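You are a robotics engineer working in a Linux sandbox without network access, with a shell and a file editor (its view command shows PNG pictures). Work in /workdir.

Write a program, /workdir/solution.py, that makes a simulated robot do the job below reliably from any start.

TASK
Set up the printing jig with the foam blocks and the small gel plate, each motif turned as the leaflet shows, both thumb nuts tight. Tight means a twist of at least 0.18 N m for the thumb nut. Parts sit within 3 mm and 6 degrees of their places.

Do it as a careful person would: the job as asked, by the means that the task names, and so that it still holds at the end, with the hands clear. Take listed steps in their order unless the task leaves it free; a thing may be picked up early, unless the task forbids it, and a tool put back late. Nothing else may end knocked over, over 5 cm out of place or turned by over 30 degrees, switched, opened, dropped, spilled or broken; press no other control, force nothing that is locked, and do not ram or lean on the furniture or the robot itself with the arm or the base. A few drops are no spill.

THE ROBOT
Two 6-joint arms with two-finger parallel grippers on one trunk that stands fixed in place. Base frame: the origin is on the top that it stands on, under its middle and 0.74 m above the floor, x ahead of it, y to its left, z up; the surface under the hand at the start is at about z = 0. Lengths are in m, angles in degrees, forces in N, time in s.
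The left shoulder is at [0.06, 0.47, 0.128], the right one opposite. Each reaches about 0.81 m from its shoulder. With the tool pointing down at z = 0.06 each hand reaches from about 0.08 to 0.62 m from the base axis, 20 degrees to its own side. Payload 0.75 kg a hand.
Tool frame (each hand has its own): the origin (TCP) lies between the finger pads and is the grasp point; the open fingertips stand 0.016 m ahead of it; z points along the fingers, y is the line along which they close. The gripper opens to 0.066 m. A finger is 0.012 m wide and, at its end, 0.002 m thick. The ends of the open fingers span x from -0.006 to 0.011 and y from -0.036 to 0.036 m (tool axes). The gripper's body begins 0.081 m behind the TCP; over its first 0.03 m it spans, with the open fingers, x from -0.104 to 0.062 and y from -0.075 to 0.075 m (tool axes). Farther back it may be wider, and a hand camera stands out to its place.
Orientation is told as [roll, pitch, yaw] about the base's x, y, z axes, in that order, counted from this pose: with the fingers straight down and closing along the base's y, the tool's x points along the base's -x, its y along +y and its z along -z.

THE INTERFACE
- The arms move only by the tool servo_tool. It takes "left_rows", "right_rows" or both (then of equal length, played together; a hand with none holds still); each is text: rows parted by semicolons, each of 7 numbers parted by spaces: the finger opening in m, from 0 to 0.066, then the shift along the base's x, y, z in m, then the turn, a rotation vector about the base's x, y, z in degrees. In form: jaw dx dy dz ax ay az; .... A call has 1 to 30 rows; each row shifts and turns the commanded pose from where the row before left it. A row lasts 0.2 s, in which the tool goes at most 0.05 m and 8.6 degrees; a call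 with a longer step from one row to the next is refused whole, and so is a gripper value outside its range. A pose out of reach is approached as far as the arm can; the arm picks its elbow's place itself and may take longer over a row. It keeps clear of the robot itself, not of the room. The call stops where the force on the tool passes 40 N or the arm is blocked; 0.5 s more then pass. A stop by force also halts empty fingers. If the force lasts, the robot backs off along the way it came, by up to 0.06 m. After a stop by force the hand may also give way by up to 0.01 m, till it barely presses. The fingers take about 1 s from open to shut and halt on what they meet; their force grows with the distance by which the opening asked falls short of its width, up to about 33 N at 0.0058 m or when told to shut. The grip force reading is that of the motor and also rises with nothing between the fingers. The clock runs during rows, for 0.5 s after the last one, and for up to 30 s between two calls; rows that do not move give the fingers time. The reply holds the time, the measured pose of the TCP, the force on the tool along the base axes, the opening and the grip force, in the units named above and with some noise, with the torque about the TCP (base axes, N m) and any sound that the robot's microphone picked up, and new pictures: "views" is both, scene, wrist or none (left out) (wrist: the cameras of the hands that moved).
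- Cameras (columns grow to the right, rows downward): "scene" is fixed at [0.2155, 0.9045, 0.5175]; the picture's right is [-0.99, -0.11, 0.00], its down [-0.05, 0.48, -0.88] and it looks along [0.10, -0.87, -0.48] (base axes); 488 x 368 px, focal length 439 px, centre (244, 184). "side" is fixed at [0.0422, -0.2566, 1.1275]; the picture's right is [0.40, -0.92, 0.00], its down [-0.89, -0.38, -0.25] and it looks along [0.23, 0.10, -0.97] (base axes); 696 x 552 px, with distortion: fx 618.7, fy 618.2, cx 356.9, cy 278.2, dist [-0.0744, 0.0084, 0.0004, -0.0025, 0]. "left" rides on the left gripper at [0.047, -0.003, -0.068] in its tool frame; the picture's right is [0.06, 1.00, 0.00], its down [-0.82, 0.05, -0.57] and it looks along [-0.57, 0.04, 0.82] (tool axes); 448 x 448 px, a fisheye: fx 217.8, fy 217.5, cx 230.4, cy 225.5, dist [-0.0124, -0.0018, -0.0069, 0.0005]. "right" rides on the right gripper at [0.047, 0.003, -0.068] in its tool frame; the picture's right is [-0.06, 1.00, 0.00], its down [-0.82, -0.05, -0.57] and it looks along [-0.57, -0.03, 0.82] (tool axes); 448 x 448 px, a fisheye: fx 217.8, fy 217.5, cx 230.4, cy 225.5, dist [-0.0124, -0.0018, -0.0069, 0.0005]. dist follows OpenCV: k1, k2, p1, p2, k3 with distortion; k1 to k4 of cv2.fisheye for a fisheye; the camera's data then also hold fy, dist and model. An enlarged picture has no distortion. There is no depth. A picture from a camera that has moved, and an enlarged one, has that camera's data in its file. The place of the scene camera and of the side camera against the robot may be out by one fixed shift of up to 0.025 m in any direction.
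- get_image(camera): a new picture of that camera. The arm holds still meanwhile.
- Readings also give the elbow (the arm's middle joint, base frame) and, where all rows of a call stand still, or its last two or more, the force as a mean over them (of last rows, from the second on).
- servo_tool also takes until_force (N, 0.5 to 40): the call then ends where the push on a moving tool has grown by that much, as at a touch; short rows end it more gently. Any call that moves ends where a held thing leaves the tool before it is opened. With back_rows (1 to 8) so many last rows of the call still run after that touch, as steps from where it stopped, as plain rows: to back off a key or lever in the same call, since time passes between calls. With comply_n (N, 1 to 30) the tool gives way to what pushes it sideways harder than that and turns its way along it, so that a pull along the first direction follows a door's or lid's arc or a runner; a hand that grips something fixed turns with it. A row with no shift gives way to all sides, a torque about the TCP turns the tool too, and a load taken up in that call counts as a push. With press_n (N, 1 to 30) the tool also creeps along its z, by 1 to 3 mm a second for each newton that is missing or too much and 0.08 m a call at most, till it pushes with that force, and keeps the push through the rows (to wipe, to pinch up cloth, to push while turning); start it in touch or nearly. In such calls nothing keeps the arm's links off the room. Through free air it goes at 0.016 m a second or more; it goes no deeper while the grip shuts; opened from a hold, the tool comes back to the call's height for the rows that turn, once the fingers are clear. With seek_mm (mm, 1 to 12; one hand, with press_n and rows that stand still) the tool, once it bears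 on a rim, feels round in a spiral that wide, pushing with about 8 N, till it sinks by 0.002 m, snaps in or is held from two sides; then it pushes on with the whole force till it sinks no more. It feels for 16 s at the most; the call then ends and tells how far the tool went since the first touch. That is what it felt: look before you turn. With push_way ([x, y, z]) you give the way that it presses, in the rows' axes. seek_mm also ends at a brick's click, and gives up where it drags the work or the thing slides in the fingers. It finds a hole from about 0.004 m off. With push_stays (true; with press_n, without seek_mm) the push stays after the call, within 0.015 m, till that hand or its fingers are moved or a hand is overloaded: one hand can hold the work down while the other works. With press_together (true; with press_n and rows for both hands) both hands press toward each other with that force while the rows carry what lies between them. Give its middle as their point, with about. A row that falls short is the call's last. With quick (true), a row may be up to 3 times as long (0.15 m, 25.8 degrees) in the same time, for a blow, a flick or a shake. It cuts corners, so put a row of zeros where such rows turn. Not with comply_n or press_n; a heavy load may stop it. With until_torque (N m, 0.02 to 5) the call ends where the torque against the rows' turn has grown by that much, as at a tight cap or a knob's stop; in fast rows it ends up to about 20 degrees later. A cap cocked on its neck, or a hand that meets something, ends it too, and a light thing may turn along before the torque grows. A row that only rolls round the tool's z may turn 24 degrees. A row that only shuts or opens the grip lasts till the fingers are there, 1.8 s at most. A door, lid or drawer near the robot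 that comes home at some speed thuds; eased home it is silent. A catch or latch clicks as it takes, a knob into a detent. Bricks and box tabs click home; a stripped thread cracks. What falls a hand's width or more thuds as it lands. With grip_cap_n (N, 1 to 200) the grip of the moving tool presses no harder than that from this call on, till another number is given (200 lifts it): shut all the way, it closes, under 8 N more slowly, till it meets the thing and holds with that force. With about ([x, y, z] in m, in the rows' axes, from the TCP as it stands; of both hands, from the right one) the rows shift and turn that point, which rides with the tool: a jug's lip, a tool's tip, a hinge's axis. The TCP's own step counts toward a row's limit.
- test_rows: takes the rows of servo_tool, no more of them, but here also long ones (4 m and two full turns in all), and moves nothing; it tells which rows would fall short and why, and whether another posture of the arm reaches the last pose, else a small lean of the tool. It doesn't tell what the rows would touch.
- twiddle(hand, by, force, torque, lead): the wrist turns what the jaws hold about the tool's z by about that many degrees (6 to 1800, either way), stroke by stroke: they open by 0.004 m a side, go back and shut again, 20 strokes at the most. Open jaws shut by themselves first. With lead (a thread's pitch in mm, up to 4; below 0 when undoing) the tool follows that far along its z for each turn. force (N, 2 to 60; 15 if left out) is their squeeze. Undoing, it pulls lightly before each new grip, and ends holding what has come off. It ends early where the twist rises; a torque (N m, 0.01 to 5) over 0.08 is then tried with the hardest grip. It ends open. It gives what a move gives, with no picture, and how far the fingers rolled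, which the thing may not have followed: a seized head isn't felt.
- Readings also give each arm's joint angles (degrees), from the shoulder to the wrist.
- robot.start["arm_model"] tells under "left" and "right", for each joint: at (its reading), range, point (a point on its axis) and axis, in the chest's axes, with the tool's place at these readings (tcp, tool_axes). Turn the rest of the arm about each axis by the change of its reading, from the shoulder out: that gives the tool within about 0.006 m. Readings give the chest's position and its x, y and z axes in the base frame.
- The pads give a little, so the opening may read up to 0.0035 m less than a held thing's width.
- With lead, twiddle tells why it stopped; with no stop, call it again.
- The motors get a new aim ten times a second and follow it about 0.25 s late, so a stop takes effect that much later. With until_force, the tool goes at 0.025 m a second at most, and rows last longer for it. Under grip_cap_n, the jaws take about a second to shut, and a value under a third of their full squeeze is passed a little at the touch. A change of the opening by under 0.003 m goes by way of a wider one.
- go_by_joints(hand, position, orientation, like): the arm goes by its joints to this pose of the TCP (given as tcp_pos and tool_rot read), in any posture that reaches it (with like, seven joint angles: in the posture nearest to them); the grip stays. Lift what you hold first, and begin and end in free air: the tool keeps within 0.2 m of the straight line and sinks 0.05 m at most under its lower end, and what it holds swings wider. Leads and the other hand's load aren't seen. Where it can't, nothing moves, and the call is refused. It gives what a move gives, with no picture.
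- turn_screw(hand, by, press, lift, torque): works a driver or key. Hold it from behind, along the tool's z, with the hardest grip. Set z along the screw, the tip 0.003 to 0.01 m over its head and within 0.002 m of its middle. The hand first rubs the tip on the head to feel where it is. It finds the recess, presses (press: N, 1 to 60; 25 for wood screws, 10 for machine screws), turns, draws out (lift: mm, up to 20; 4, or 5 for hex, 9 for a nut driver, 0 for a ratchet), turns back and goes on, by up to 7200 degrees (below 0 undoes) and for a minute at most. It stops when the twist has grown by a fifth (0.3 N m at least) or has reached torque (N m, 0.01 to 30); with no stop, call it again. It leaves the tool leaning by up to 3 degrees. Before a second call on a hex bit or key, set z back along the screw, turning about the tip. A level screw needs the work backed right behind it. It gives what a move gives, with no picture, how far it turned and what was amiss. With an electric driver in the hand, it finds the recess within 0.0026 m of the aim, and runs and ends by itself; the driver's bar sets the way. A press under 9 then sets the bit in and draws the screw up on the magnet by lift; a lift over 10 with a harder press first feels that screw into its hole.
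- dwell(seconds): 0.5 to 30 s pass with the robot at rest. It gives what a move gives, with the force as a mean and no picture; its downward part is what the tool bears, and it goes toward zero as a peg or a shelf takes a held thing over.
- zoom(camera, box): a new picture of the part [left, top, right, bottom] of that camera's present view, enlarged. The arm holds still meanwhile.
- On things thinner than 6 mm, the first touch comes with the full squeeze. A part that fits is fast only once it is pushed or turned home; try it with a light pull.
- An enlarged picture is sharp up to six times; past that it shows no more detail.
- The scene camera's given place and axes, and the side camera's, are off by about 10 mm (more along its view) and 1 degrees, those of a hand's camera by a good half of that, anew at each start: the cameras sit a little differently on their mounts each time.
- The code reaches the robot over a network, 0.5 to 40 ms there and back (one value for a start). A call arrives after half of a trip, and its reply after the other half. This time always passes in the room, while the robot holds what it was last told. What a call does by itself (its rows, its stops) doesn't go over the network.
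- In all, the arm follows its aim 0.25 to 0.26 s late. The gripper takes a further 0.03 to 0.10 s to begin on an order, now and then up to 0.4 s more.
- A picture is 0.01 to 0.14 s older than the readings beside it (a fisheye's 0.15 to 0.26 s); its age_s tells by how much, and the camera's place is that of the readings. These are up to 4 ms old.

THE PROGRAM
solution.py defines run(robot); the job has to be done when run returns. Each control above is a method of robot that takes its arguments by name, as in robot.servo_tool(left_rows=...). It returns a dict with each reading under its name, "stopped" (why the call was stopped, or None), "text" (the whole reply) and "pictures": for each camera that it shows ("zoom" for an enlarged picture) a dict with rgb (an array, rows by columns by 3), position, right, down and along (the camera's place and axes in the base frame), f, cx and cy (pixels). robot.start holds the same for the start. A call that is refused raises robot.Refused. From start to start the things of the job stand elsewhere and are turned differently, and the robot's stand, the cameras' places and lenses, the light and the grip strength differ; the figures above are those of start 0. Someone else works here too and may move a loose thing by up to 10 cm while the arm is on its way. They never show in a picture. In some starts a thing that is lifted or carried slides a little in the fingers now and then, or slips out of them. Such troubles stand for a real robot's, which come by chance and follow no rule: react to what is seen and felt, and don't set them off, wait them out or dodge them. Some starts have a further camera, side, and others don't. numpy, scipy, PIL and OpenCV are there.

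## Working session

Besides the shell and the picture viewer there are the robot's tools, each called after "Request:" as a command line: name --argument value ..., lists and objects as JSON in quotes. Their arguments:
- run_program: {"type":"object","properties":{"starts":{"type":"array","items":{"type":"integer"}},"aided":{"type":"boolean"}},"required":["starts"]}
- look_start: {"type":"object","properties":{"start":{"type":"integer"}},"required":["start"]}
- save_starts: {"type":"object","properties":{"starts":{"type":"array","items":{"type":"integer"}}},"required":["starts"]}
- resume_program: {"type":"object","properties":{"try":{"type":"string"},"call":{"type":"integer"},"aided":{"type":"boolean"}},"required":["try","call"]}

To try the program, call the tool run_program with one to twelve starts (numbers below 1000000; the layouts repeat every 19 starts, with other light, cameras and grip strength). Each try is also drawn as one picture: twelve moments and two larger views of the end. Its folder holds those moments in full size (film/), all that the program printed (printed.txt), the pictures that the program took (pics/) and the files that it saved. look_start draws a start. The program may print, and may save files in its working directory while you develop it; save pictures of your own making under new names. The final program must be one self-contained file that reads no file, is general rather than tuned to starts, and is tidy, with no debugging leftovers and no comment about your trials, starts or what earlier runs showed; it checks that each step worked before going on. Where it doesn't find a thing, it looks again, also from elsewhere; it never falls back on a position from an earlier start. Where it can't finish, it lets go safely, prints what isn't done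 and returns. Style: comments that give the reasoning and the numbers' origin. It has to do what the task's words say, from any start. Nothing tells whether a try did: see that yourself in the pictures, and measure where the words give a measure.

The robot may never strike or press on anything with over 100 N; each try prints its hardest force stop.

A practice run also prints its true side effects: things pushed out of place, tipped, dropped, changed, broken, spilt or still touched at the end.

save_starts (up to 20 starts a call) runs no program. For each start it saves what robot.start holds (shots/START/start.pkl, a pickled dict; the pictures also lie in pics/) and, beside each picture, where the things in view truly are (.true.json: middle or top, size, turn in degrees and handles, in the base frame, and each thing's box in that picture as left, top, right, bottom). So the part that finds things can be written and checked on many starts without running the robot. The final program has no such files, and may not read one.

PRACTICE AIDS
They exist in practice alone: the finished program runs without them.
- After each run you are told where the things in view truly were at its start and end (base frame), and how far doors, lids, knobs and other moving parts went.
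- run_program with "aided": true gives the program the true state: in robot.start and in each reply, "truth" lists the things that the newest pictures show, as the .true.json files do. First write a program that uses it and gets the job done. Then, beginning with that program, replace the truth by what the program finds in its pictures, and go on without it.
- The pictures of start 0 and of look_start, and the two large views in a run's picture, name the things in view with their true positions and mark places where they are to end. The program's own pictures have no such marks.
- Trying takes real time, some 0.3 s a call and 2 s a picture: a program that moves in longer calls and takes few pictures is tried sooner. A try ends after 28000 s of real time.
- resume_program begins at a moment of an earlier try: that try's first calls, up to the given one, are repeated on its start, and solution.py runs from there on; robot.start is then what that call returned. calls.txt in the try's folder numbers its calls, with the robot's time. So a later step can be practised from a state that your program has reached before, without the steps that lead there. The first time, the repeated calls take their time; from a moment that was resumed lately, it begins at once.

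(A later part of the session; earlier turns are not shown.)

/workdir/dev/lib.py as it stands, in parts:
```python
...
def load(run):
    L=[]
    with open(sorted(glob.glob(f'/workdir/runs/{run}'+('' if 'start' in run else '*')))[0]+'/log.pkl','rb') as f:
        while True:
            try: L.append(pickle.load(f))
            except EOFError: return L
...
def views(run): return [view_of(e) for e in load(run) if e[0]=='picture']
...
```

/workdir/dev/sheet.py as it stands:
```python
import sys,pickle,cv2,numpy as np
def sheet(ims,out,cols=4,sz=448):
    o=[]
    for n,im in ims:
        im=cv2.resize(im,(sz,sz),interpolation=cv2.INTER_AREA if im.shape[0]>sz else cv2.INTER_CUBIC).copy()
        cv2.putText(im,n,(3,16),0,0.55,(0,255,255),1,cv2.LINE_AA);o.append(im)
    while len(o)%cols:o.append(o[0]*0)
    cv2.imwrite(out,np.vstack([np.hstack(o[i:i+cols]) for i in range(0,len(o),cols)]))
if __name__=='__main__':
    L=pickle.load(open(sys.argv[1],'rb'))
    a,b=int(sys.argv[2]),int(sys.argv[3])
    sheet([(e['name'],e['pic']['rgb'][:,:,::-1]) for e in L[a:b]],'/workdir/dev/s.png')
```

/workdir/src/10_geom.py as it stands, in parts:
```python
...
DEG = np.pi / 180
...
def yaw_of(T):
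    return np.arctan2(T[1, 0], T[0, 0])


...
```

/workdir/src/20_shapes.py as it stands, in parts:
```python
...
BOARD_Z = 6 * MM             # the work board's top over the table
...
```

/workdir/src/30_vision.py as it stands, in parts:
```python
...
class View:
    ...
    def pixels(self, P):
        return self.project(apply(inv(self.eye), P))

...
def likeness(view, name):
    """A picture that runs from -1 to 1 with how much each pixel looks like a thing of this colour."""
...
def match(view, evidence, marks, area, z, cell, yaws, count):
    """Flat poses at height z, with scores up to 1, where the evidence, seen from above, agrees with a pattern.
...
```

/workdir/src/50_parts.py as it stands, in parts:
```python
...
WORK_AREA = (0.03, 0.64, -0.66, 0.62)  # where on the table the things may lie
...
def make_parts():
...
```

```bash
cd /workdir && cat src/30_vision.py src/50_parts.py; cat dev/dbg.py dev/show.py dev/t13.py
```

```text
# ---------------------------------------------------------------- seeing

# The parts' colours as chroma (see View): measured against the white board, so that light and cast drop out.
COLOURS = {
    'heart': (.13, -.13, 0), 'tree': (-.12, .16, -.05), 'house': (.16, .08, -.23), 'fish': (-.19, -.03, .22),
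    'moon': (-.02, -.12, .15), 'boat': (.24, -.03, -.21), 'wood': (.07, 0, -.07), 'frame': (.18, -.09, -.09),
    'brass': (.14, .04, -.18),
}
GREEN = np.float32([0, 1, 0.14]) / 0.018  # 1 on the gel plate; 0 on the board and on the bluish table

# Corners of one finger in the tool frame, y counted outward from its pad (mm, from the hand's own pictures).
FINGER = np.array([(8.8, 1.7, 13.7), (19, 24.9, -38.4), (8.4, -0.3, 13.2), (-0.9, -0.2, 13.9), (-26.8, 7, -56),
                   (24.4, 25.8, -44.5), (24.3, 26.3, -57.7), (-18.7, 7.7, -72.5), (20.1, 5, -41.6)]) * MM
CARRIAGE = np.array([(x, y, z) for x in (-24, 25) for y in (14, 75) for z in (-41, -75)]) * MM


def both_fingers(P, opening):
    return [(P + (0, opening / 2, 0)) * (1, side, 1) for side in (-1, 1)]


class Fingers:
    """The three edges of each finger that always stand out against the background, as a shape to be fitted."""
    cues = [('black', 1)]

    def __init__(self, opening):
        rows = []
        for corners, side in zip(both_fingers(FINGER, opening), (-1, 1)):
            for a, b, shares, out in ((0, 1, np.linspace(.04, .85, 20), (0, side, 0)),
                                      (2, 3, np.linspace(.2, .8, 6), (0, -side, 1)),
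                                      (3, 4, np.linspace(.04, .9, 20), (0, -side, 0))):
                line = corners[b] - corners[a]
                rows += [np.r_[corners[a] + s * line, unit(line), out] for s in shares]
        self.lines = np.split(np.array(rows), 3, axis=1)

    def edges(self, eye):
        return (*self.lines, np.zeros(len(self.lines[0]), int))


class View:
    """One picture of a hand's camera, whose pose is eye. white is the board's colour in that camera."""

    def __init__(self, picture, eye, white):
        self.rgb, self.eye = picture['rgb'], eye
        self.focal = np.array([picture['f'], picture.get('fy', picture['f'])])
        self.centre = np.array([picture['cx'], picture['cy']]) - 0.5  # OpenCV counts from the first pixel's middle
        self.fisheye = picture['dist'] if picture.get('model') == 'fisheye' else None
        self.clear = np.zeros(self.rgb.shape[:2], np.uint8)
        self.clear[3:-3, 3:-3] = 1
        if self.fisheye is not None:  # outside the lens's circle it is black, and the gripper's body fills its foot
            down, across = (np.indices(self.clear.shape).T - self.centre[::-1]).T / self.focal[0]
            self.clear[(np.hypot(across, down) > 1.02) | (down > 0.68)] = 0
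        # The square root evens out the contrast of edges between light and shade.
        self.tone = cv2.GaussianBlur(np.sqrt(self.rgb.astype(np.float32) / 255), (0, 0), 0.6)
        balanced = self.tone ** 2 / np.float32(white)
        balanced /= max(np.percentile(balanced.min(2)[self.clear > 0], 90), 0.05)
        self.light = balanced.mean(2)
        self.chroma = (balanced - self.light[..., None]) / (3 * self.light[..., None] + 0.15)
        self.cues = {}

    def project(self, P):
        """The pixels of points given in the camera's frame."""
        xy, z = P[..., :2], P[..., 2:]
        if self.fisheye is None:
            return self.focal * xy / np.maximum(z, MM) + self.centre
        r = np.linalg.norm(xy, axis=-1, keepdims=True) + 1e-12
        angle = np.minimum(np.arctan2(r, z), 1.45)  # the lens's polynomial holds no farther
        return self.focal * xy / r * angle * np.polyval([*self.fisheye[::-1], 1], angle ** 2) + self.centre

    def pixels(self, P):
        return self.project(apply(inv(self.eye), P))

    @staticmethod
    def sample(image, uv, how=cv2.INTER_CUBIC):
        return cv2.remap(image, np.clip(uv, -9, 9999).astype(np.float32), None, how)

    def shows(self, uv):
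        column, row = np.moveaxis(np.clip(np.round(uv), 0, np.array(self.clear.shape[::-1]) - 1).astype(int), -1, 0)
        return self.clear[row, column] > 0

    def cover(self, corners, margin):
        """Leave out the part of the picture that a convex body with these corners takes up."""
        between = np.linspace(corners[:, None], corners[None], 6).reshape(-1, 3)
        hull = cv2.convexHull(np.clip(self.pixels(between), -5000, 5000).round().astype(np.int32))
        cv2.fillConvexPoly(self.clear, hull, 0)
        cv2.polylines(self.clear, [hull], True, 0, 2 * margin + 1)

    def cue(self, name):
        """A picture that is about 1 greater on a thing of this colour than on the board."""
        if name not in self.cues:
            if name in COLOURS:
                colour = np.float32(COLOURS[name])
                self.cues[name] = self.chroma @ (colour / (colour @ colour))
            elif name == 'gel':
                self.cues[name] = 0.6 * np.minimum(self.chroma @ GREEN, 1)
            elif name == 'soot':  # dark and colourless, unlike wood in a shadow
                self.cues[name] = -np.maximum(self.light / 0.6, np.linalg.norm(self.chroma, axis=2) / 0.16).clip(0, 1.2)
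            elif name == 'black':  # blind to edges between things that are both lighter than the gripper
                self.cues[name] = -2 * np.minimum(self.tone.max(2), 0.6)
            else:
                self.cues[name] = -2 * self.tone.mean(2)
        return self.cues[name]

    def edges_near(self, shape, T, reach, others):
        """For each point on the edges that the shape at T would show: how it moves across its edge in the
        picture with a small twist of the shape, and the places and weights of the picture's edges within reach."""
        to_camera = inv(self.eye) @ T
        P, D, out, owner = shape.edges(inv(to_camera)[:3, 3])
        keep = self.shows(self.project(apply(to_camera, P)))
        for other, place in others:
            if keep.any():
                keep[keep] = ~other.hides(apply(inv(place) @ T, P[keep]), (inv(place) @ self.eye)[:3, 3], MM)
        steps = np.arange(-reach - 1, reach + 1.01, 0.5)
        if not keep.any():
            return np.zeros((0, 6)), np.zeros((0, len(steps) - 4)), np.zeros((0, len(steps) - 4))
        P, D, out, owner = P[keep], D[keep], out[keep], owner[keep]
        uv = self.project(apply(to_camera, P))
        slope = np.stack([self.project(apply(to_camera, P + 1e-5 * e)) - uv for e in np.eye(3)], 2) / 1e-5
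        along = unit(np.einsum('nij,nj->ni', slope, D))
        normal = along[:, ::-1] * (-1, 1)
        normal *= np.where(np.einsum('ni,nij,nj->n', normal, slope, out) < 0, -1, 1)[:, None]
        pull = np.einsum('ni,nij->nj', normal, slope)
        line = uv[:, None] + steps[:, None] * normal[:, None]
        profile = sum(self.sample(self.tone, line + k * along[:, None]) for k in (-1.2, 0, 1.2)) / 3
        rise = np.linalg.norm(profile[:, 2:] - profile[:, :-2], axis=2)
        before, here, after = rise[:, :-2], rise[:, 1:-1], rise[:, 2:]
        places = steps[2:-2] + 0.5 * np.clip(0.5 * (before - after) / (before - 2 * here + after - 1e-9), -1, 1)
        weights = ((here > before) & (here >= after) & (here > 0.012)) * np.minimum(here / 0.06, 1)
        weights *= self.shows(line[:, 2:-2])
        for i, (name, sense) in enumerate(shape.cues):
            mine = owner == i
            if name and mine.any():
                cue = sum(self.sample(self.cue(name), line[mine] + k * along[mine, None], cv2.INTER_LINEAR)
                          for k in (-1.2, 1.2)) / 2
                weights[mine] *= np.clip(sense * (cue[:, :-4] - cue[:, 4:]) / 0.15, 0.03, 1)
        return np.c_[np.cross(P, pull), pull], places, weights


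class Fit:
    """A shape's pose, with the number of its edge points in view and the share of them that the picture bears out."""

    def __init__(self, T, seen, share):
        self.T, self.seen, self.share = T, seen, share
        self.merit = seen * (share - 0.4)  # edges that aren't there count against a fit


def spread(tilt, turn, sideways, height):
    """How far a pose may be off (degrees and mm), as standard deviations of a twist."""
    return np.array([tilt * DEG, tilt * DEG, turn * DEG, sideways * MM, sideways * MM, height * MM])


def fit(view, shape, expected, doubt, width, others=(), start=None):
    """Move a shape from where it is expected till its edges lie on the picture's.

    Each edge point is drawn to the picture's edges within about width pixels; that width then narrows."""
    T = expected if start is None else start
    for width in [width * 0.6 ** k for k in range(9) if width * 0.6 ** k > 0.8] + [0.7, 0.6]:
        J, places, weights = view.edges_near(shape, T, np.ceil(3 * width), others)
        moved, x = untwist(inv(expected) @ T), np.zeros(6)
        noise = max(2 * width, 1.5) ** 2  # neighbouring points err alike, so each counts for less than it seems
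        for _ in range(4):
            near = weights * np.exp(-0.5 * ((places - (J @ x)[:, None]) / width) ** 2)
            total = near.sum(1)
            trust = total / (total + 0.15) / noise
            aim = (near * places).sum(1) / (total + 1e-9)
            x = np.linalg.solve(J.T @ (J * trust[:, None]) + np.diag(doubt ** -2.0),
                                J.T @ (trust * aim) - moved / doubt ** 2)
        T = T @ twist(x)
    return Fit(T, len(J), (total / (total + 0.15)).mean() if len(J) else 0.0)


def fit_around(view, shape, expected, doubt, width, others=(), tries=8):
    """The best of several fits that start scattered by the doubt, as one alone may stick on wrong edges."""
    scatter = np.random.RandomState(0).randn(tries, 6) * doubt * 0.7
    scatter[0] = 0
    return max((fit(view, shape, expected, doubt, width, others, expected @ twist(x)) for x in scatter),
               key=lambda f: f.merit)


def likeness(view, name):
    """A picture that runs from -1 to 1 with how much each pixel looks like a thing of this colour."""
    if name not in COLOURS:  # the dark parts and the gel have little colour
        measure = cv2.blur(view.chroma @ GREEN, (3, 3)) / 0.3 - 1.6 if name == 'gel' else -np.log(view.light / 0.42 + 0.01) / 0.5
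        return np.clip(np.minimum(measure, (0.1 - np.linalg.norm(view.chroma, axis=2)) / 0.02), -1, 1)
    colour = np.float32(COLOURS[name])
    along = view.cue(name)
    aside = np.linalg.norm(view.chroma - along[..., None] * colour, axis=2) / np.linalg.norm(colour)
    return np.clip(np.minimum((along - 0.5) / 0.2, (0.4 * along - aside) / 0.12), -1, 1)


def ground_grid(area, z, cell):
    x, y = np.meshgrid(np.arange(area[0], area[1], cell), np.arange(area[2], area[3], cell))
    return np.stack([x, y, np.full_like(x, z)], -1)


def match(view, evidence, marks, area, z, cell, yaws, count):
    """Flat poses at height z, with scores up to 1, where the evidence, seen from above, agrees with a pattern.

    marks are the pattern's outlines (mm), each with the evidence due in it; later ones cover earlier ones."""
    radius = int(max(np.linalg.norm(outline, axis=1).max() for outline, _ in marks) * MM / cell) + 1
    ground = ground_grid(np.add(area, np.array([-1, 1, -1, 1]) * radius * cell), z, cell)
    above = view.sample((evidence * view.clear).astype(np.float32), view.pixels(ground), cv2.INTER_LINEAR)
    # Seen at a flatter angle than 30 degrees, a thing's sides hide its form.
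    above *= np.linalg.norm(ground - view.eye[:3, 3], axis=2) < 2 * (view.eye[2, 3] - z)
    patterns = []
    for yaw in yaws:
        pattern = np.zeros((2 * radius + 1,) * 2, np.float32)
        for outline, due in marks:
            corners = np.array(outline) @ rz(yaw)[:2, :2].T * MM / cell + radius
            cv2.fillPoly(pattern, [np.round(corners * 16).astype(np.int32)], due, shift=4)
        # Both signs weigh the same, so that an even patch scores nothing.
        patterns.append(pattern / 2 / np.where(pattern > 0, pattern[pattern > 0].sum(), -pattern[pattern < 0].sum()))
    # Only the places with enough of the colour around them are worth turning the pattern on.
    amount = cv2.boxFilter((above > 0).astype(np.float32), -1, (2 * radius,) * 2, normalize=False)
    worth = amount[radius:-radius, radius:-radius] > 0.35 * (patterns[0] > 0).sum()
    found = []
    for left, top, wide, high, _ in cv2.connectedComponentsWithStats(worth.astype(np.uint8))[2][1:]:
        patch = above[top:top + high + 2 * radius, left:left + wide + 2 * radius]
        scores = np.array([cv2.matchTemplate(patch, pattern, cv2.TM_CCORR) for pattern in patterns])
        best, turn = scores.max(0), scores.argmax(0)
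        for _ in range(count):
            row, column = np.unravel_index(best.argmax(), best.shape)
            found.append((best[row, column], pose(rz(yaws[turn[row, column]]),
                                                  ground[top + row + radius, left + column + radius])))
            cv2.circle(best, (int(column), int(row)), max(3, radius * 2 // 3), -1, -1)
    return sorted(found, key=lambda f: -f[0])[:count]


# ---------------------------------------------------------------- finding the parts

WORK_AREA = (0.03, 0.64, -0.66, 0.62)  # where on the table the things may lie


def halo(outline, inner, outer):
    """Marks for match: nothing of the colour in a ring round the outline. The gap is for the sides that show."""
    outline = np.array(outline, float)
    half = np.abs(outline).max(0)
    return [(outline * (1 + outer / half), -1), (outline * (1 + inner / half), 0), (outline, 1)]


def resting(shape, R):
    """The pose of a shape that lies turned by R on the plane z = 0, its middle over the origin."""
    P = shape.points(4 * MM) @ R.T
    return pose(R, -np.r_[(P.min(0) + P.max(0))[:2] / 2, P[:, 2].min()])


class Part:
    """A loose thing. T is its last known pose, or None; failed are the grasps that did not get it home.

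    It looks the same after a turn by period; postures are the ways to lie that a rough look can't tell
    apart; a fit must be borne out by the share good of its edges."""

    def __init__(self, name, shape, colour, marks, cell, period, postures=(np.eye(3),), good=0.6, outline=None):
        self.name, self.shape, self.colour, self.marks, self.cell = name, shape, colour, marks, cell * MM
        self.period, self.good, self.outline = period * DEG, good, outline
        self.postures = [shift(z=shape.low[2]) @ resting(shape, R) for R in postures]
        self.size = np.linalg.norm(marks[2][0], axis=1).max() * MM
        self.hull, self.T, self.failed = shape.points(15 * MM), None, []
        self.least = 0.4 * len(shape.edges(np.array([0.05, 0.05, 0.2]))[0])

    def turned_like(self, T, model):
        """Of the poses in which the part looks as it does at T, the one that is turned most like model."""
        R = T[:3, :3].T @ model[:3, :3]
        turn = np.arctan2(R[1, 0] - R[0, 1], R[0, 0] + R[1, 1])
        return T @ pose(rz(round(turn / self.period) * self.period if self.period else turn))

    def candidates(self, view, area, ground, count):
        """Flat poses on that ground where the picture has a patch of this part's colour and form."""
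        steps = max(1, round(self.period * self.size / (2 * self.cell)))
        found = match(view, likeness(view, self.colour), self.marks, area, ground - self.shape.low[2], self.cell,
                      np.arange(steps) * self.period / steps, count)
        return [T for score, T in found if score > 0.25]

    def refine(self, view, T, doubt, others, tries=3):
        width = np.clip(doubt[3] * view.focal[0] / np.linalg.norm(T[:3, 3] - view.eye[:3, 3]), 1.5, 9)
        found = fit_around(view, self.shape, T, doubt, width, others, tries)
        if self.name == 'bar' and tilt_of(found.T) > 45 * DEG:
            found.merit *= 0.87  # half hidden in its slot, it looks the same either way; in the open, a fifth better
        return found

    def search(self, view, area, others, grounds=(BOARD_Z,), doubt=spread(5, 4, 4, 4), count=2):
        """All fits that are to be believed in an area, the best first."""
        fits = []
        for T in [T for ground in grounds for T in self.candidates(view, area, ground, count)]:
            if any(shape is self.shape and np.linalg.norm((T - place)[:2, 3]) < 22 * MM for shape, place in others):
                continue  # that is its twin
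            if self.outline:
                T = fit_around(view, self.outline, T, doubt, 8, others, 4).T
            fits.append(max((self.refine(view, T @ posture, spread(2, 1, 2, 3) if self.outline else doubt, others,
                                         3 if len(self.postures) < 5 or posture[2, 2] > 0.9 else 1)
                             for posture in self.postures), key=lambda f: f.merit))
            log('search', self.name, fits[-1].T, fits[-1].seen, fits[-1].share)  #DBG
        return sorted((f for f in fits if f.share > self.good and f.seen > self.least and not self.inside(f.T, others)),
                      key=lambda f: -f.merit)

    def inside(self, T, others):
        """Whether a nut at T would lie within another thing: the end of the bar looks much like one."""
        return self.name in NUTS and any(shape.distance(apply(inv(place) @ T, [(0, 0, -5 * MM)]))[0] < 2 * MM
                                         for shape, place in others)


def make_parts():
    plate = halo(rectangle(-110, 110, -91, 91), 6, 25)
    windows = [(rectangle(*(np.array(w) + (5, -5, 5, -5))), -1) for w in WINDOWS]
    quarters = [rz(turn * DEG) for turn in (0, 90, 180, 270)]
    # A nut stands on its collar or its top, or lies on its rim, or leans on rim and collar.
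    tumbles = [np.eye(3), rx(np.pi)] + [rz(turn * DEG) @ rx(tilt * DEG) for tilt in (90, 45) for turn in range(0, 360, 30)]
    parts = [Part('jig', JIG, 'wood', plate, 6, 180, quarters[::2], 0.62, JIG_OUTLINE),
             Part('frame', FRAME, 'frame', plate + windows, 5, 360, good=0.55, outline=FRAME_OUTLINE),
             Part('bar', BAR, 'dark', halo(rectangle(-8, 8, -59, 59), 12, 24), 2.5, 180, (np.eye(3), ry(90 * DEG))),
             Part('gel', GEL, 'gel', halo(rectangle(-28, 28, -60, 60), 9, 22), 3, 180, good=0.5)]
    parts += [Part(name, BLOCKS[name], name, halo(rectangle(-20, 20, -20, 20), 2, 9) + [(m, -1) for m in MOTIFS[name]],
                   1.5, 360, quarters) for name in BLOCKS]
    parts += [Part(name, NUT, 'dark', halo(circle(0, 0, 11), 9, 17), 2, 0, tumbles, 0.65) for name in NUTS]
    return {part.name: part for part in parts}


def board_colour(view):
    """Seen from above, most of the work area is the white board or the grey table."""
    uv = view.pixels(ground_grid((0.2, 0.47, -0.42, 0.42), BOARD_Z, 0.01))
    colours = view.sample(view.rgb, uv, cv2.INTER_LINEAR)[view.shows(uv)].astype(float) + 1
    return np.median(colours / colours.mean(1, keepdims=True), 0)


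def find_board(views):
    """The middle of the board (0.54 by 0.92 m), from the step in brightness at its near and side edges."""
    cell, area, half = 2 * MM, (0.1, 0.46, -0.6, 0.6), 4
    ground = ground_grid(area, BOARD_Z, cell)
    steps, weights = np.zeros((2, 2) + ground.shape[:2])
    for view in views:
        uv = view.pixels(ground)
        light = np.log(view.sample(view.light, uv, cv2.INTER_LINEAR) + 0.05)
        plain = view.shows(uv) & (light > -1.2)
        plain &= np.linalg.norm(view.sample(view.chroma, uv, cv2.INTER_LINEAR), axis=2) < 0.06
        for k, axis in enumerate((1, 0)):
            # Every place counts once, as its closest pictures show it; no part may lie in the step.
            weight = np.all([np.roll(plain, n, axis) for n in (-half, half)], 0) / np.linalg.norm(ground - view.eye[:3, 3], axis=2) ** 4
            steps[k] += weight * np.clip(np.roll(light, -half, axis) - np.roll(light, half, axis), -0.2, 0.2)
            weights[k] += weight
    steps /= weights + 1
    span, rim = round(0.92 / cell), 3 * half
    near, sides = (np.convolve(s, np.ones(2 * half + 1), 'same')[rim:-rim] for s in (steps[0].sum(0), steps[1].sum(1)))
    return np.array([area[0] + (rim + near[:75].argmax()) * cell + 0.27,
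                     area[2] + (rim + (sides[:-span] - sides[span:]).argmax()) * cell + 0.46])


def fixtures(board):
    """What stands fixed, as shapes with poses: the robot's pole and feet; and, placed from the board's middle,
    the walls on the right and behind, the two rails for the frame, and the leaflet on its stand."""
    robot = Shape([], [(-50, 50, -50, 50, 0, 70), (-25, 25, -25, 25, 0, 1100)]
                  + [(60 - r, 60 + r, y - r, y + r, 0, top) for y in (-470, 470) for r, top in ((98, 25), (55, 100))])
    walls = Shape([], [(-900, 400, -800, -600, 0, 900), (277, 400, -800, 900, 0, 900)])
    rails = Shape([], [(-172, 0, y - 6, y + 6, 0, 14) for y in (-144, -358)])
    leaflet = Shape([], [(0, 20, -210, 210, 0, 330)])
    return [(robot, np.eye(4)), (walls, shift(*board)), (rails, shift(*board)),
            (leaflet, shift(*board) @ pose(ry(36 * DEG), (0.052, 0, BOARD_Z)))]
import pickle, traceback
LOG = []


def log(kind, *items):
    def pack(x):
        if isinstance(x, dict) and 'rgb' in x:
            return dict(x, rgb=cv2.imencode('.png', x['rgb'])[1])
        return x.copy() if isinstance(x, np.ndarray) else x
    with open('log.pkl', 'ab') as f:
        pickle.dump((kind, CLOCK[0], CLOCK[1]) + tuple(pack(x) for x in items), f)


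def say(*items):
    with open('say.txt', 'a') as f, np.printoptions(suppress=True, precision=2, linewidth=200):
        print(f'[{CLOCK[1]} {CLOCK[0]:.0f}s p{CLOCK[2]}]', *[f'{x:.2f}' if isinstance(x, float) else x for x in items], file=f)


CLOCK = [0, 0, 0]


class Counted:
    def __init__(self, robot):
        self.robot, self.start, self.Refused = robot, robot.start, robot.Refused

    def __getattr__(self, name):
        def call(**kw):
            r = getattr(self.robot, name)(**kw)
            CLOCK[0], CLOCK[1], CLOCK[2] = r.get('clock', CLOCK[0]), CLOCK[1] + 1, CLOCK[2] + (name in ('get_image', 'zoom'))
            if r.get('truth'):
                log('truth', r['truth'])
            return r
        return call


def state_of(job):
    keep = ('offsets', 'mount', 'white', 'told_mount', 'command', 'side', 'unsure', 'jaw', 'q', 'width')
    return dict(clock=list(CLOCK), arms=[{k: getattr(a, k) for k in keep} for a in job.arms], board=job.scene.board,
                parts={n: p.T for n, p in job.scene.parts.items()}, fitted=[p.name for p in job.scene.fitted],
                busy=[a.hand for a in job.busy])


def restore(robot, path):
    S = pickle.load(open(path, 'rb'))
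    job = Job.__new__(Job)
    job.robot, job.scene, job.held, job.arms, job.source, job.chosen = robot, Scene(), None, [], None, None
    for hand, d in zip(('left', 'right'), S['arms']):
        a = Arm.__new__(Arm)
        a.robot, a.hand, a.roll_torques = robot, hand, [0.09] * 3
        a.__dict__.update(d)
        job.arms.append(a)
    job.busy = [a for a in job.arms if a.hand in S['busy']]
    job.scene.set_board(S['board'])
    for n, T in S['parts'].items():
        job.scene.parts[n].T = T
    job.scene.fitted = [job.scene.parts[n] for n in S['fitted']]
    if 'bar' in S['fitted']:
        all_fitted = job.scene.fitted
        job.scene.fitted = [p for p in all_fitted if p.name not in NUTS]
        for p in job.scene.fitted:
            p.T = np.eye(4)
        job.scene.lock()
        job.scene.fitted = all_fitted
    CLOCK[:] = S['clock']
    return job


def dump(job):
    pickle.dump(state_of(job), open(f'state_{len(job.scene.fitted)}_{CLOCK[1]}.pkl', 'wb'))
"""show.py run call,call,... [scale] : logged pictures with their fits"""
exec(open('/workdir/dev/lib.py').read())
run=sys.argv[1]; want=[int(c) for c in sys.argv[2].split(',')]; sc=float(sys.argv[3]) if len(sys.argv)>3 else 1.2
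V=overlays(run); ims=[]
for c in want:
    v=min(V,key=lambda v:abs(v.call-c)); im=drawn(v,3)
    if len(sys.argv)>4:
        l,t,r,b=[3*int(x) for x in sys.argv[4].split(',')]; im=im[t:b,l:r]
    im=cv2.resize(im,None,fx=sc/3,fy=sc/3,interpolation=cv2.INTER_AREA)
    cv2.putText(im,str(v.call),(2,14),0,0.5,(0,255,255)); ims.append(im)
    print(v.call,[(n,se,round(sh,2)) for n,T,se,sh in v.fits])
n=max(1,min(len(ims),1600//ims[0].shape[1]))
while len(ims)%n: ims.append(ims[0]*0)
cv2.imwrite('/workdir/dev/s.png',np.vstack([np.hstack(ims[i:i+n]) for i in range(0,len(ims),n)]))
exec(open('/workdir/dev/lib.py').read())
exec(open('/workdir/dev/dbg.py').read().split('class Counted')[1].split('def state_of')[1].join(['def state_of','']))
CLOCK=[0,0,0]
def say(*a): print(*a)
job=restore(None,sys.argv[1])
```

```bash
cd /workdir && cat dev/lib.py; python3 dev/show.py 033_start57 17,19,21,23 1.7
```

```text
import glob,pickle,sys,time,os
def log(*a): pass
for _f in sorted(glob.glob('/workdir/src/[1-8]*.py')): exec(compile(open(_f).read(),_f,'exec'))
np.set_printoptions(suppress=True,precision=2,linewidth=190)
sys.path.insert(0,'/workdir/dev')
from sheet import sheet
TRUTH=pickle.load(open('/workdir/dev/truth.pkl','rb'))
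class Fake:
    def __init__(s,start): s.start=start
def start_of(s): return pickle.load(open(f'/workdir/shots/{s}/start.pkl','rb'))
def canvas(v,sc=2,mask=True):
    im=v.rgb[:,:,::-1].copy()
    if mask: im[v.clear==0]=im[v.clear==0]//2+np.uint8([60,0,0])
    return cv2.resize(im,None,fx=sc,fy=sc,interpolation=cv2.INTER_CUBIC)
def draw(im,v,shape,T,col=(0,255,0)):
    sc=im.shape[0]/v.rgb.shape[0]
    P=shape.edges((inv(T)@v.eye)[:3,3])[0]
    for u in v.pixels(apply(T,P)):
        if np.all(np.abs(u)<3000): cv2.circle(im,tuple(int(a) for a in np.round(((u+0.5)*sc-0.5)*8)),6,col,-1,cv2.LINE_AA,3)
    return im
def load(run):
    L=[]
    with open(sorted(glob.glob(f'/workdir/runs/{run}'+('' if 'start' in run else '*')))[0]+'/log.pkl','rb') as f:
        while True:
            try: L.append(pickle.load(f))
            except EOFError: return L
def view_of(e,cal=None):
    hand,p,q,w,off,mount,white=e[3:10]
    a=Arm.__new__(Arm);a.hand,a.q,a.width,a.offsets,a.mount,a.white=hand,q,w,off,mount,white
    if cal: a.offsets,a.mount=cal
    v=a.view(dict(p,rgb=cv2.imdecode(p['rgb'],1)));v.arm=a;v.call=e[2];return v
def views(run): return [view_of(e) for e in load(run) if e[0]=='picture']
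NAMES={'jig':'printing jig','frame':'red paper frame','bar':'black lock bar','gel':'small gel plate','heart':'pink heart block','tree':'green tree block','house':'yellow house block','fish':'blue fish block','moon':'purple moon block','boat':'orange boat block'}
def board_of(s): return np.array(TRUTH[s%19].get('white work board',{}).get('centre',[.423,.002])[:2])
def overlays(run,sc=3):
    """pictures with the fits logged after them"""
    out=[];P=make_parts()
    for e in load(run):
        if e[0]=='picture': v=view_of(e);v.fits=[];out.append(v)
        if e[0]=='stud': out[-1].fits.append(('stud',)+tuple(e[4]))
        if e[0] in('locate','hold') and e[5]: out[-1].fits.append((e[3],)+tuple(e[5]))
    return out
def drawn(v,sc=3):
    im=canvas(v,sc,False);P=make_parts()
    for n,T,se,sh in v.fits: draw(im,v,STUD if n=='stud' else P[n].shape,T,(0,255,0) if n!='jig' else (255,255,0))
    return im
def crop(v,c,im,r=45):
    k=im.shape[0]/448;u=(v.pixels(np.array(c))*k).astype(int);r=int(r*k);im=cv2.copyMakeBorder(im,r,r,r,r,0);return im[max(u[1],0):u[1]+2*r,max(u[0],0):u[0]+2*r]
17 []
19 []
21 []
23 []
```

View /workdir/dev/s.png

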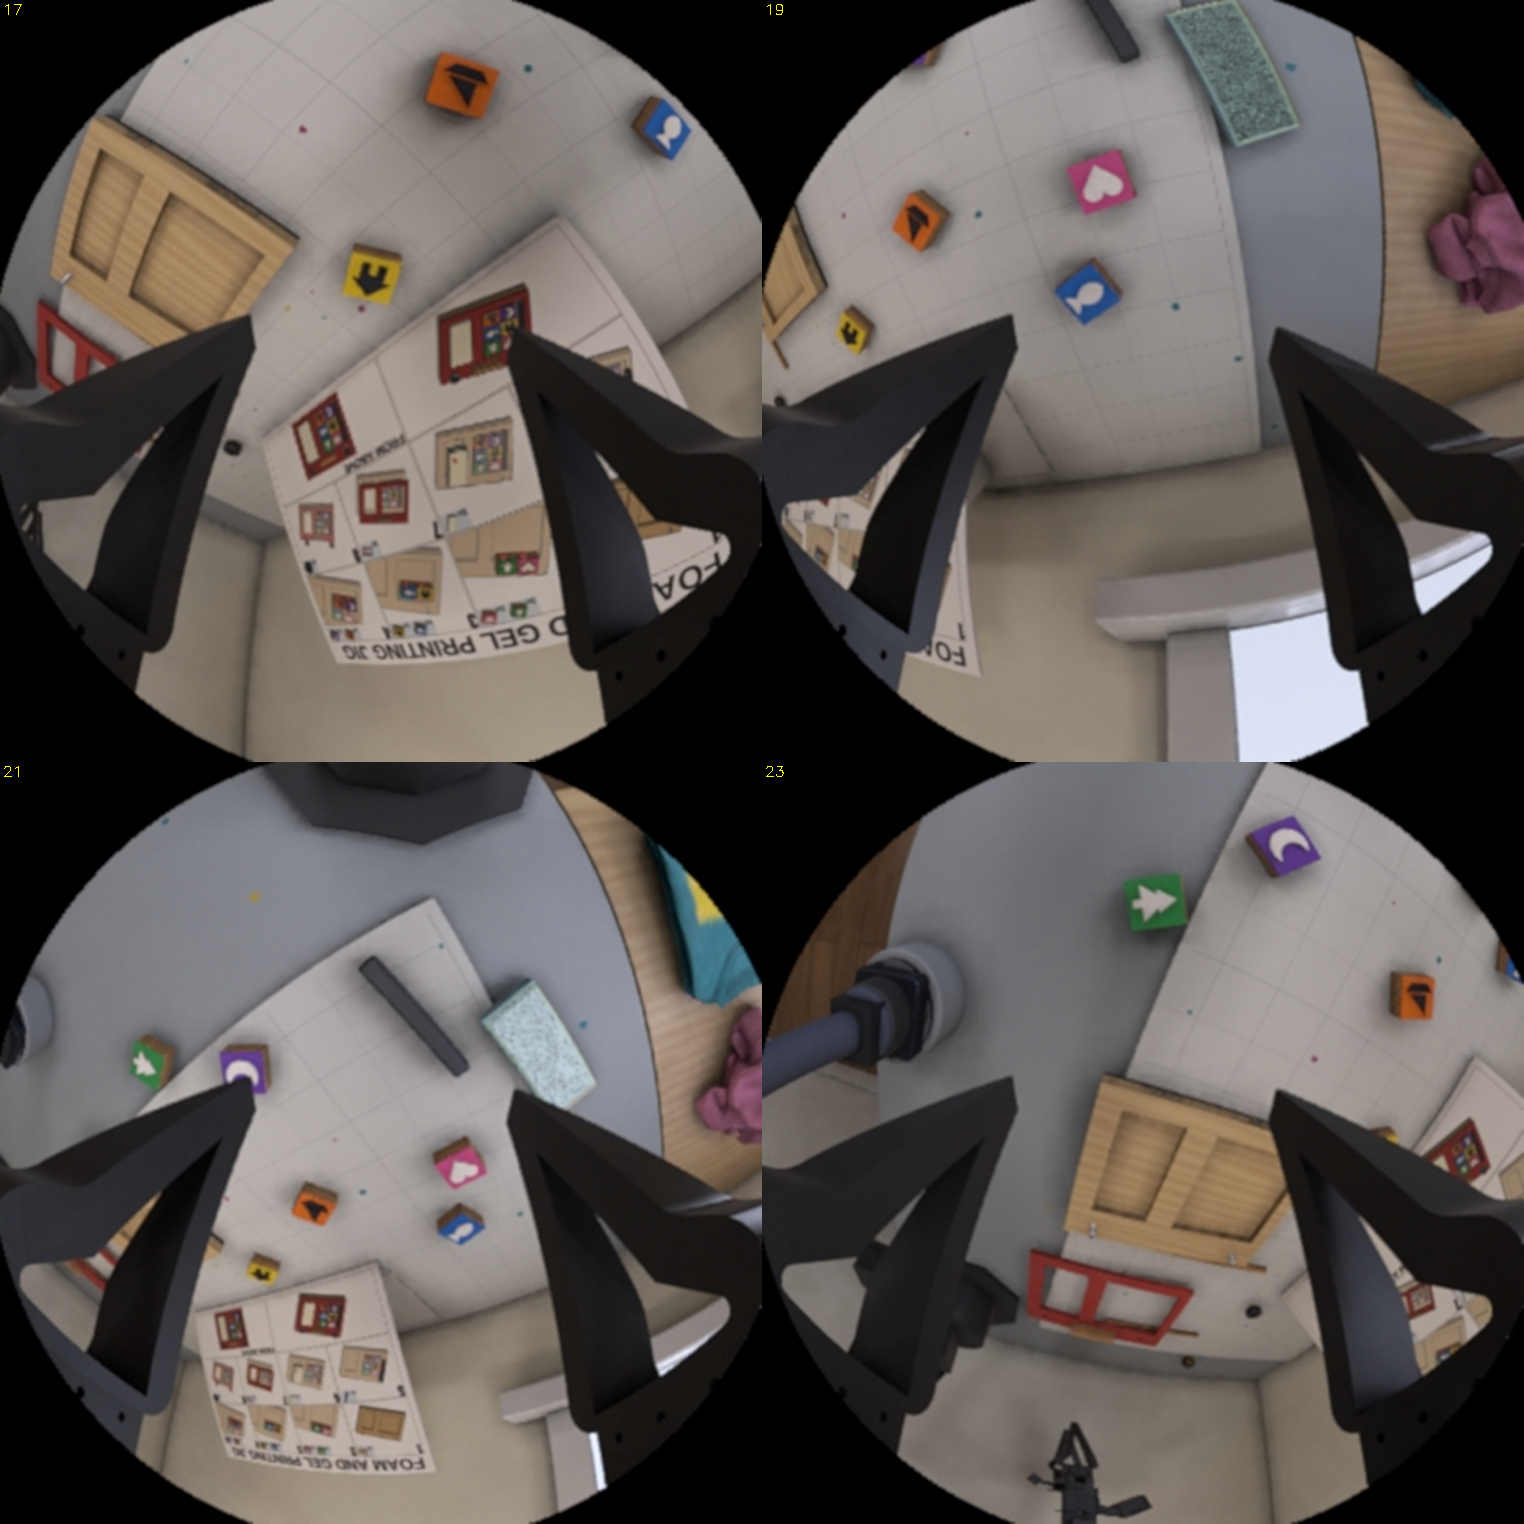

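```bash
cd /workdir && cat > dev/t23.py <<'E'
exec(open('/workdir/dev/lib.py').read())
L=load('033_start57')
V={v.call:v for v in views('033_start57')}
P=make_parts();bar=P['bar']
v=V[21]
ev=likeness(v,'dark')
steps = max(1, round(bar.period * bar.size / (2 * bar.cell)))
for s,T in match(v,ev,bar.marks,WORK_AREA,BOARD_Z-bar.shape.low[2],bar.cell,np.arange(steps)*bar.period/steps,3): print(s,T[:3,3],yaw_of(T)/DEG)
u=v.pixels(np.array([0.279,0.354,0.025])).astype(int);print(u,v.light[u[1]-4:u[1]+5,u[0]-4:u[0]+5], np.linalg.norm(v.chroma,axis=2)[u[1]-4:u[1]+5,u[0]-4:u[0]+5])
for e in L:
    if e[0]=='search' and e[3]=='bar': print(e[2],e[4][:3,3],e[5],e[6])
print(bar.least)
E
python3 dev/t23.py
```

```text
0.6804973 [0.29 0.59 0.03] 87.56756756756756
0.4841014 [0.11 0.41 0.03] 126.48648648648648
0.47031462 [0.27 0.35 0.03] 97.2972972972973
[249 155] [[0.41 0.41 0.41 0.41 0.41 0.4  0.38 0.37 0.39]
 [0.41 0.41 0.41 0.41 0.41 0.42 0.4  0.38 0.37]
 [0.41 0.41 0.41 0.41 0.41 0.41 0.41 0.4  0.38]
 [0.41 0.42 0.41 0.41 0.41 0.41 0.41 0.4  0.38]
 [0.41 0.42 0.42 0.41 0.41 0.41 0.41 0.4  0.39]
 [0.4  0.41 0.42 0.41 0.41 0.41 0.41 0.41 0.41]
 [0.38 0.4  0.41 0.41 0.41 0.41 0.41 0.41 0.41]
 [0.37 0.38 0.4  0.41 0.41 0.41 0.41 0.41 0.41]
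 [0.4  0.36 0.37 0.4  0.41 0.41 0.41 0.41 0.42]] [[0.04 0.04 0.04 0.04 0.04 0.04 0.04 0.04 0.04]
 [0.04 0.04 0.04 0.04 0.04 0.04 0.04 0.04 0.04]
 [0.04 0.04 0.04 0.04 0.04 0.04 0.04 0.04 0.04]
 [0.03 0.03 0.04 0.04 0.04 0.04 0.04 0.04 0.04]
 [0.03 0.03 0.03 0.04 0.04 0.04 0.04 0.04 0.04]
 [0.03 0.03 0.03 0.04 0.04 0.04 0.04 0.04 0.04]
 [0.03 0.03 0.03 0.04 0.04 0.04 0.04 0.04 0.04]
 [0.03 0.03 0.03 0.04 0.04 0.04 0.04 0.04 0.04]
 [0.02 0.03 0.03 0.04 0.04 0.04 0.04 0.04 0.04]]
47 [0.62 0.08 0.03] 0 0.0
47 [0.54 0.62 0.02] 122 0.33257569192648295
47 [0.48 0.62 0.03] 100 0.3473055135369376
47 [0.29 0.59 0.03] 101 0.49642183760489134
47 [0.11 0.41 0.03] 34 0.43445100821476523
47 [ 0.1  -0.1   0.03] 32 4.702410321619123e-05
47 [ 0.48 -0.26  0.01] 122 0.24194343842697905
47 [ 0.46 -0.27  0.02] 122 0.2433696806359045
47 [ 0.63 -0.16  0.03] 0 0.0
47 [ 0.5  -0.62  0.01] 122 0.2914159693744001
47 [ 0.44 -0.62  0.02] 122 0.30211254500234813
47 [ 0.12 -0.52  0.03] 12 0.3660893674820873
47 [ 0.25 -0.2   0.03] 99 0.40551144072650147
47 [ 0.19 -0.17  0.01] 85 0.32422088948508737
47 [0.11 0.   0.01] 24 0.08161114372570161
49 [0.27 0.11 0.03] 0 0.0
67 [0.39 0.42 0.03] 15 0.0
109 [ 0.42 -0.06  0.02] 50 0.30045153381907896
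167 [ 0.34 -0.09  0.03] 8 0.2504575011083076
167 [ 0.35 -0.07  0.03] 20 0.2585104161062941
169 [ 0.38 -0.09  0.03] 51 0.47605907003765385
169 [ 0.38 -0.08  0.05] 122 0.6380171318493109
171 [ 0.34 -0.09  0.03] 9 0.28296894928921784
171 [ 0.35 -0.07  0.03] 20 0.25975266588760515
173 [ 0.39 -0.09  0.01] 0 0.0
173 [ 0.38 -0.07  0.05] 122 0.6246043748852463
176 [ 0.39 -0.09  0.02] 6 0.8657169798924259
176 [0.29 0.   0.03] 17 0.011360453798133148
176 [ 0.38 -0.08  0.05] 102 0.695469032507028
176 [ 0.47 -0.02  0.03] 65 0.0617041823736077
176 [ 0.38 -0.08  0.05] 106 0.6682054048404278
176 [ 0.47 -0.02  0.05] 13 0.006244256753082728
182 [ 0.39 -0.09  0.01] 11 0.8589166755010909
182 [0.32 0.01 0.03] 3 0.0
182 [ 0.39 -0.09  0.02] 36 0.8633282775842032
182 [0.42 0.   0.04] 19 0.13770932271070307
182 [ 0.4  -0.07  0.06] 75 0.1766384788383678
182 [ 0.33 -0.03  0.06] 17 0.24972924249434852
185 [ 0.38 -0.09  0.03] 31 0.7003390825691972
185 [ 0.48 -0.16  0.01] 39 0.025828098065150094
185 [ 0.27 -0.14  0.04] 19 0.29185546065011847
185 [ 0.38 -0.09  0.05] 107 0.7032870871038047
185 [ 0.38 -0.09  0.05] 106 0.7000951659090121
185 [ 0.46 -0.15  0.06] 18 0.048065976092970655
187 [ 0.38 -0.09  0.03] 51 0.47116797908968194
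187 [ 0.54 -0.06  0.03] 19 0.04407961607456087
187 [ 0.38 -0.09  0.04] 60 0.8224441082523941
187 [ 0.53 -0.06  0.04] 19 0.04322051963674987
187 [ 0.38 -0.09  0.05] 106 0.7406791334412757
188 [ 0.38 -0.09  0.03] 6 0.8717591674531882
188 [ 0.38 -0.09  0.04] 60 0.8246176953079708
188 [ 0.38 -0.09  0.05] 106 0.7347650065749786
48.800000000000004
```

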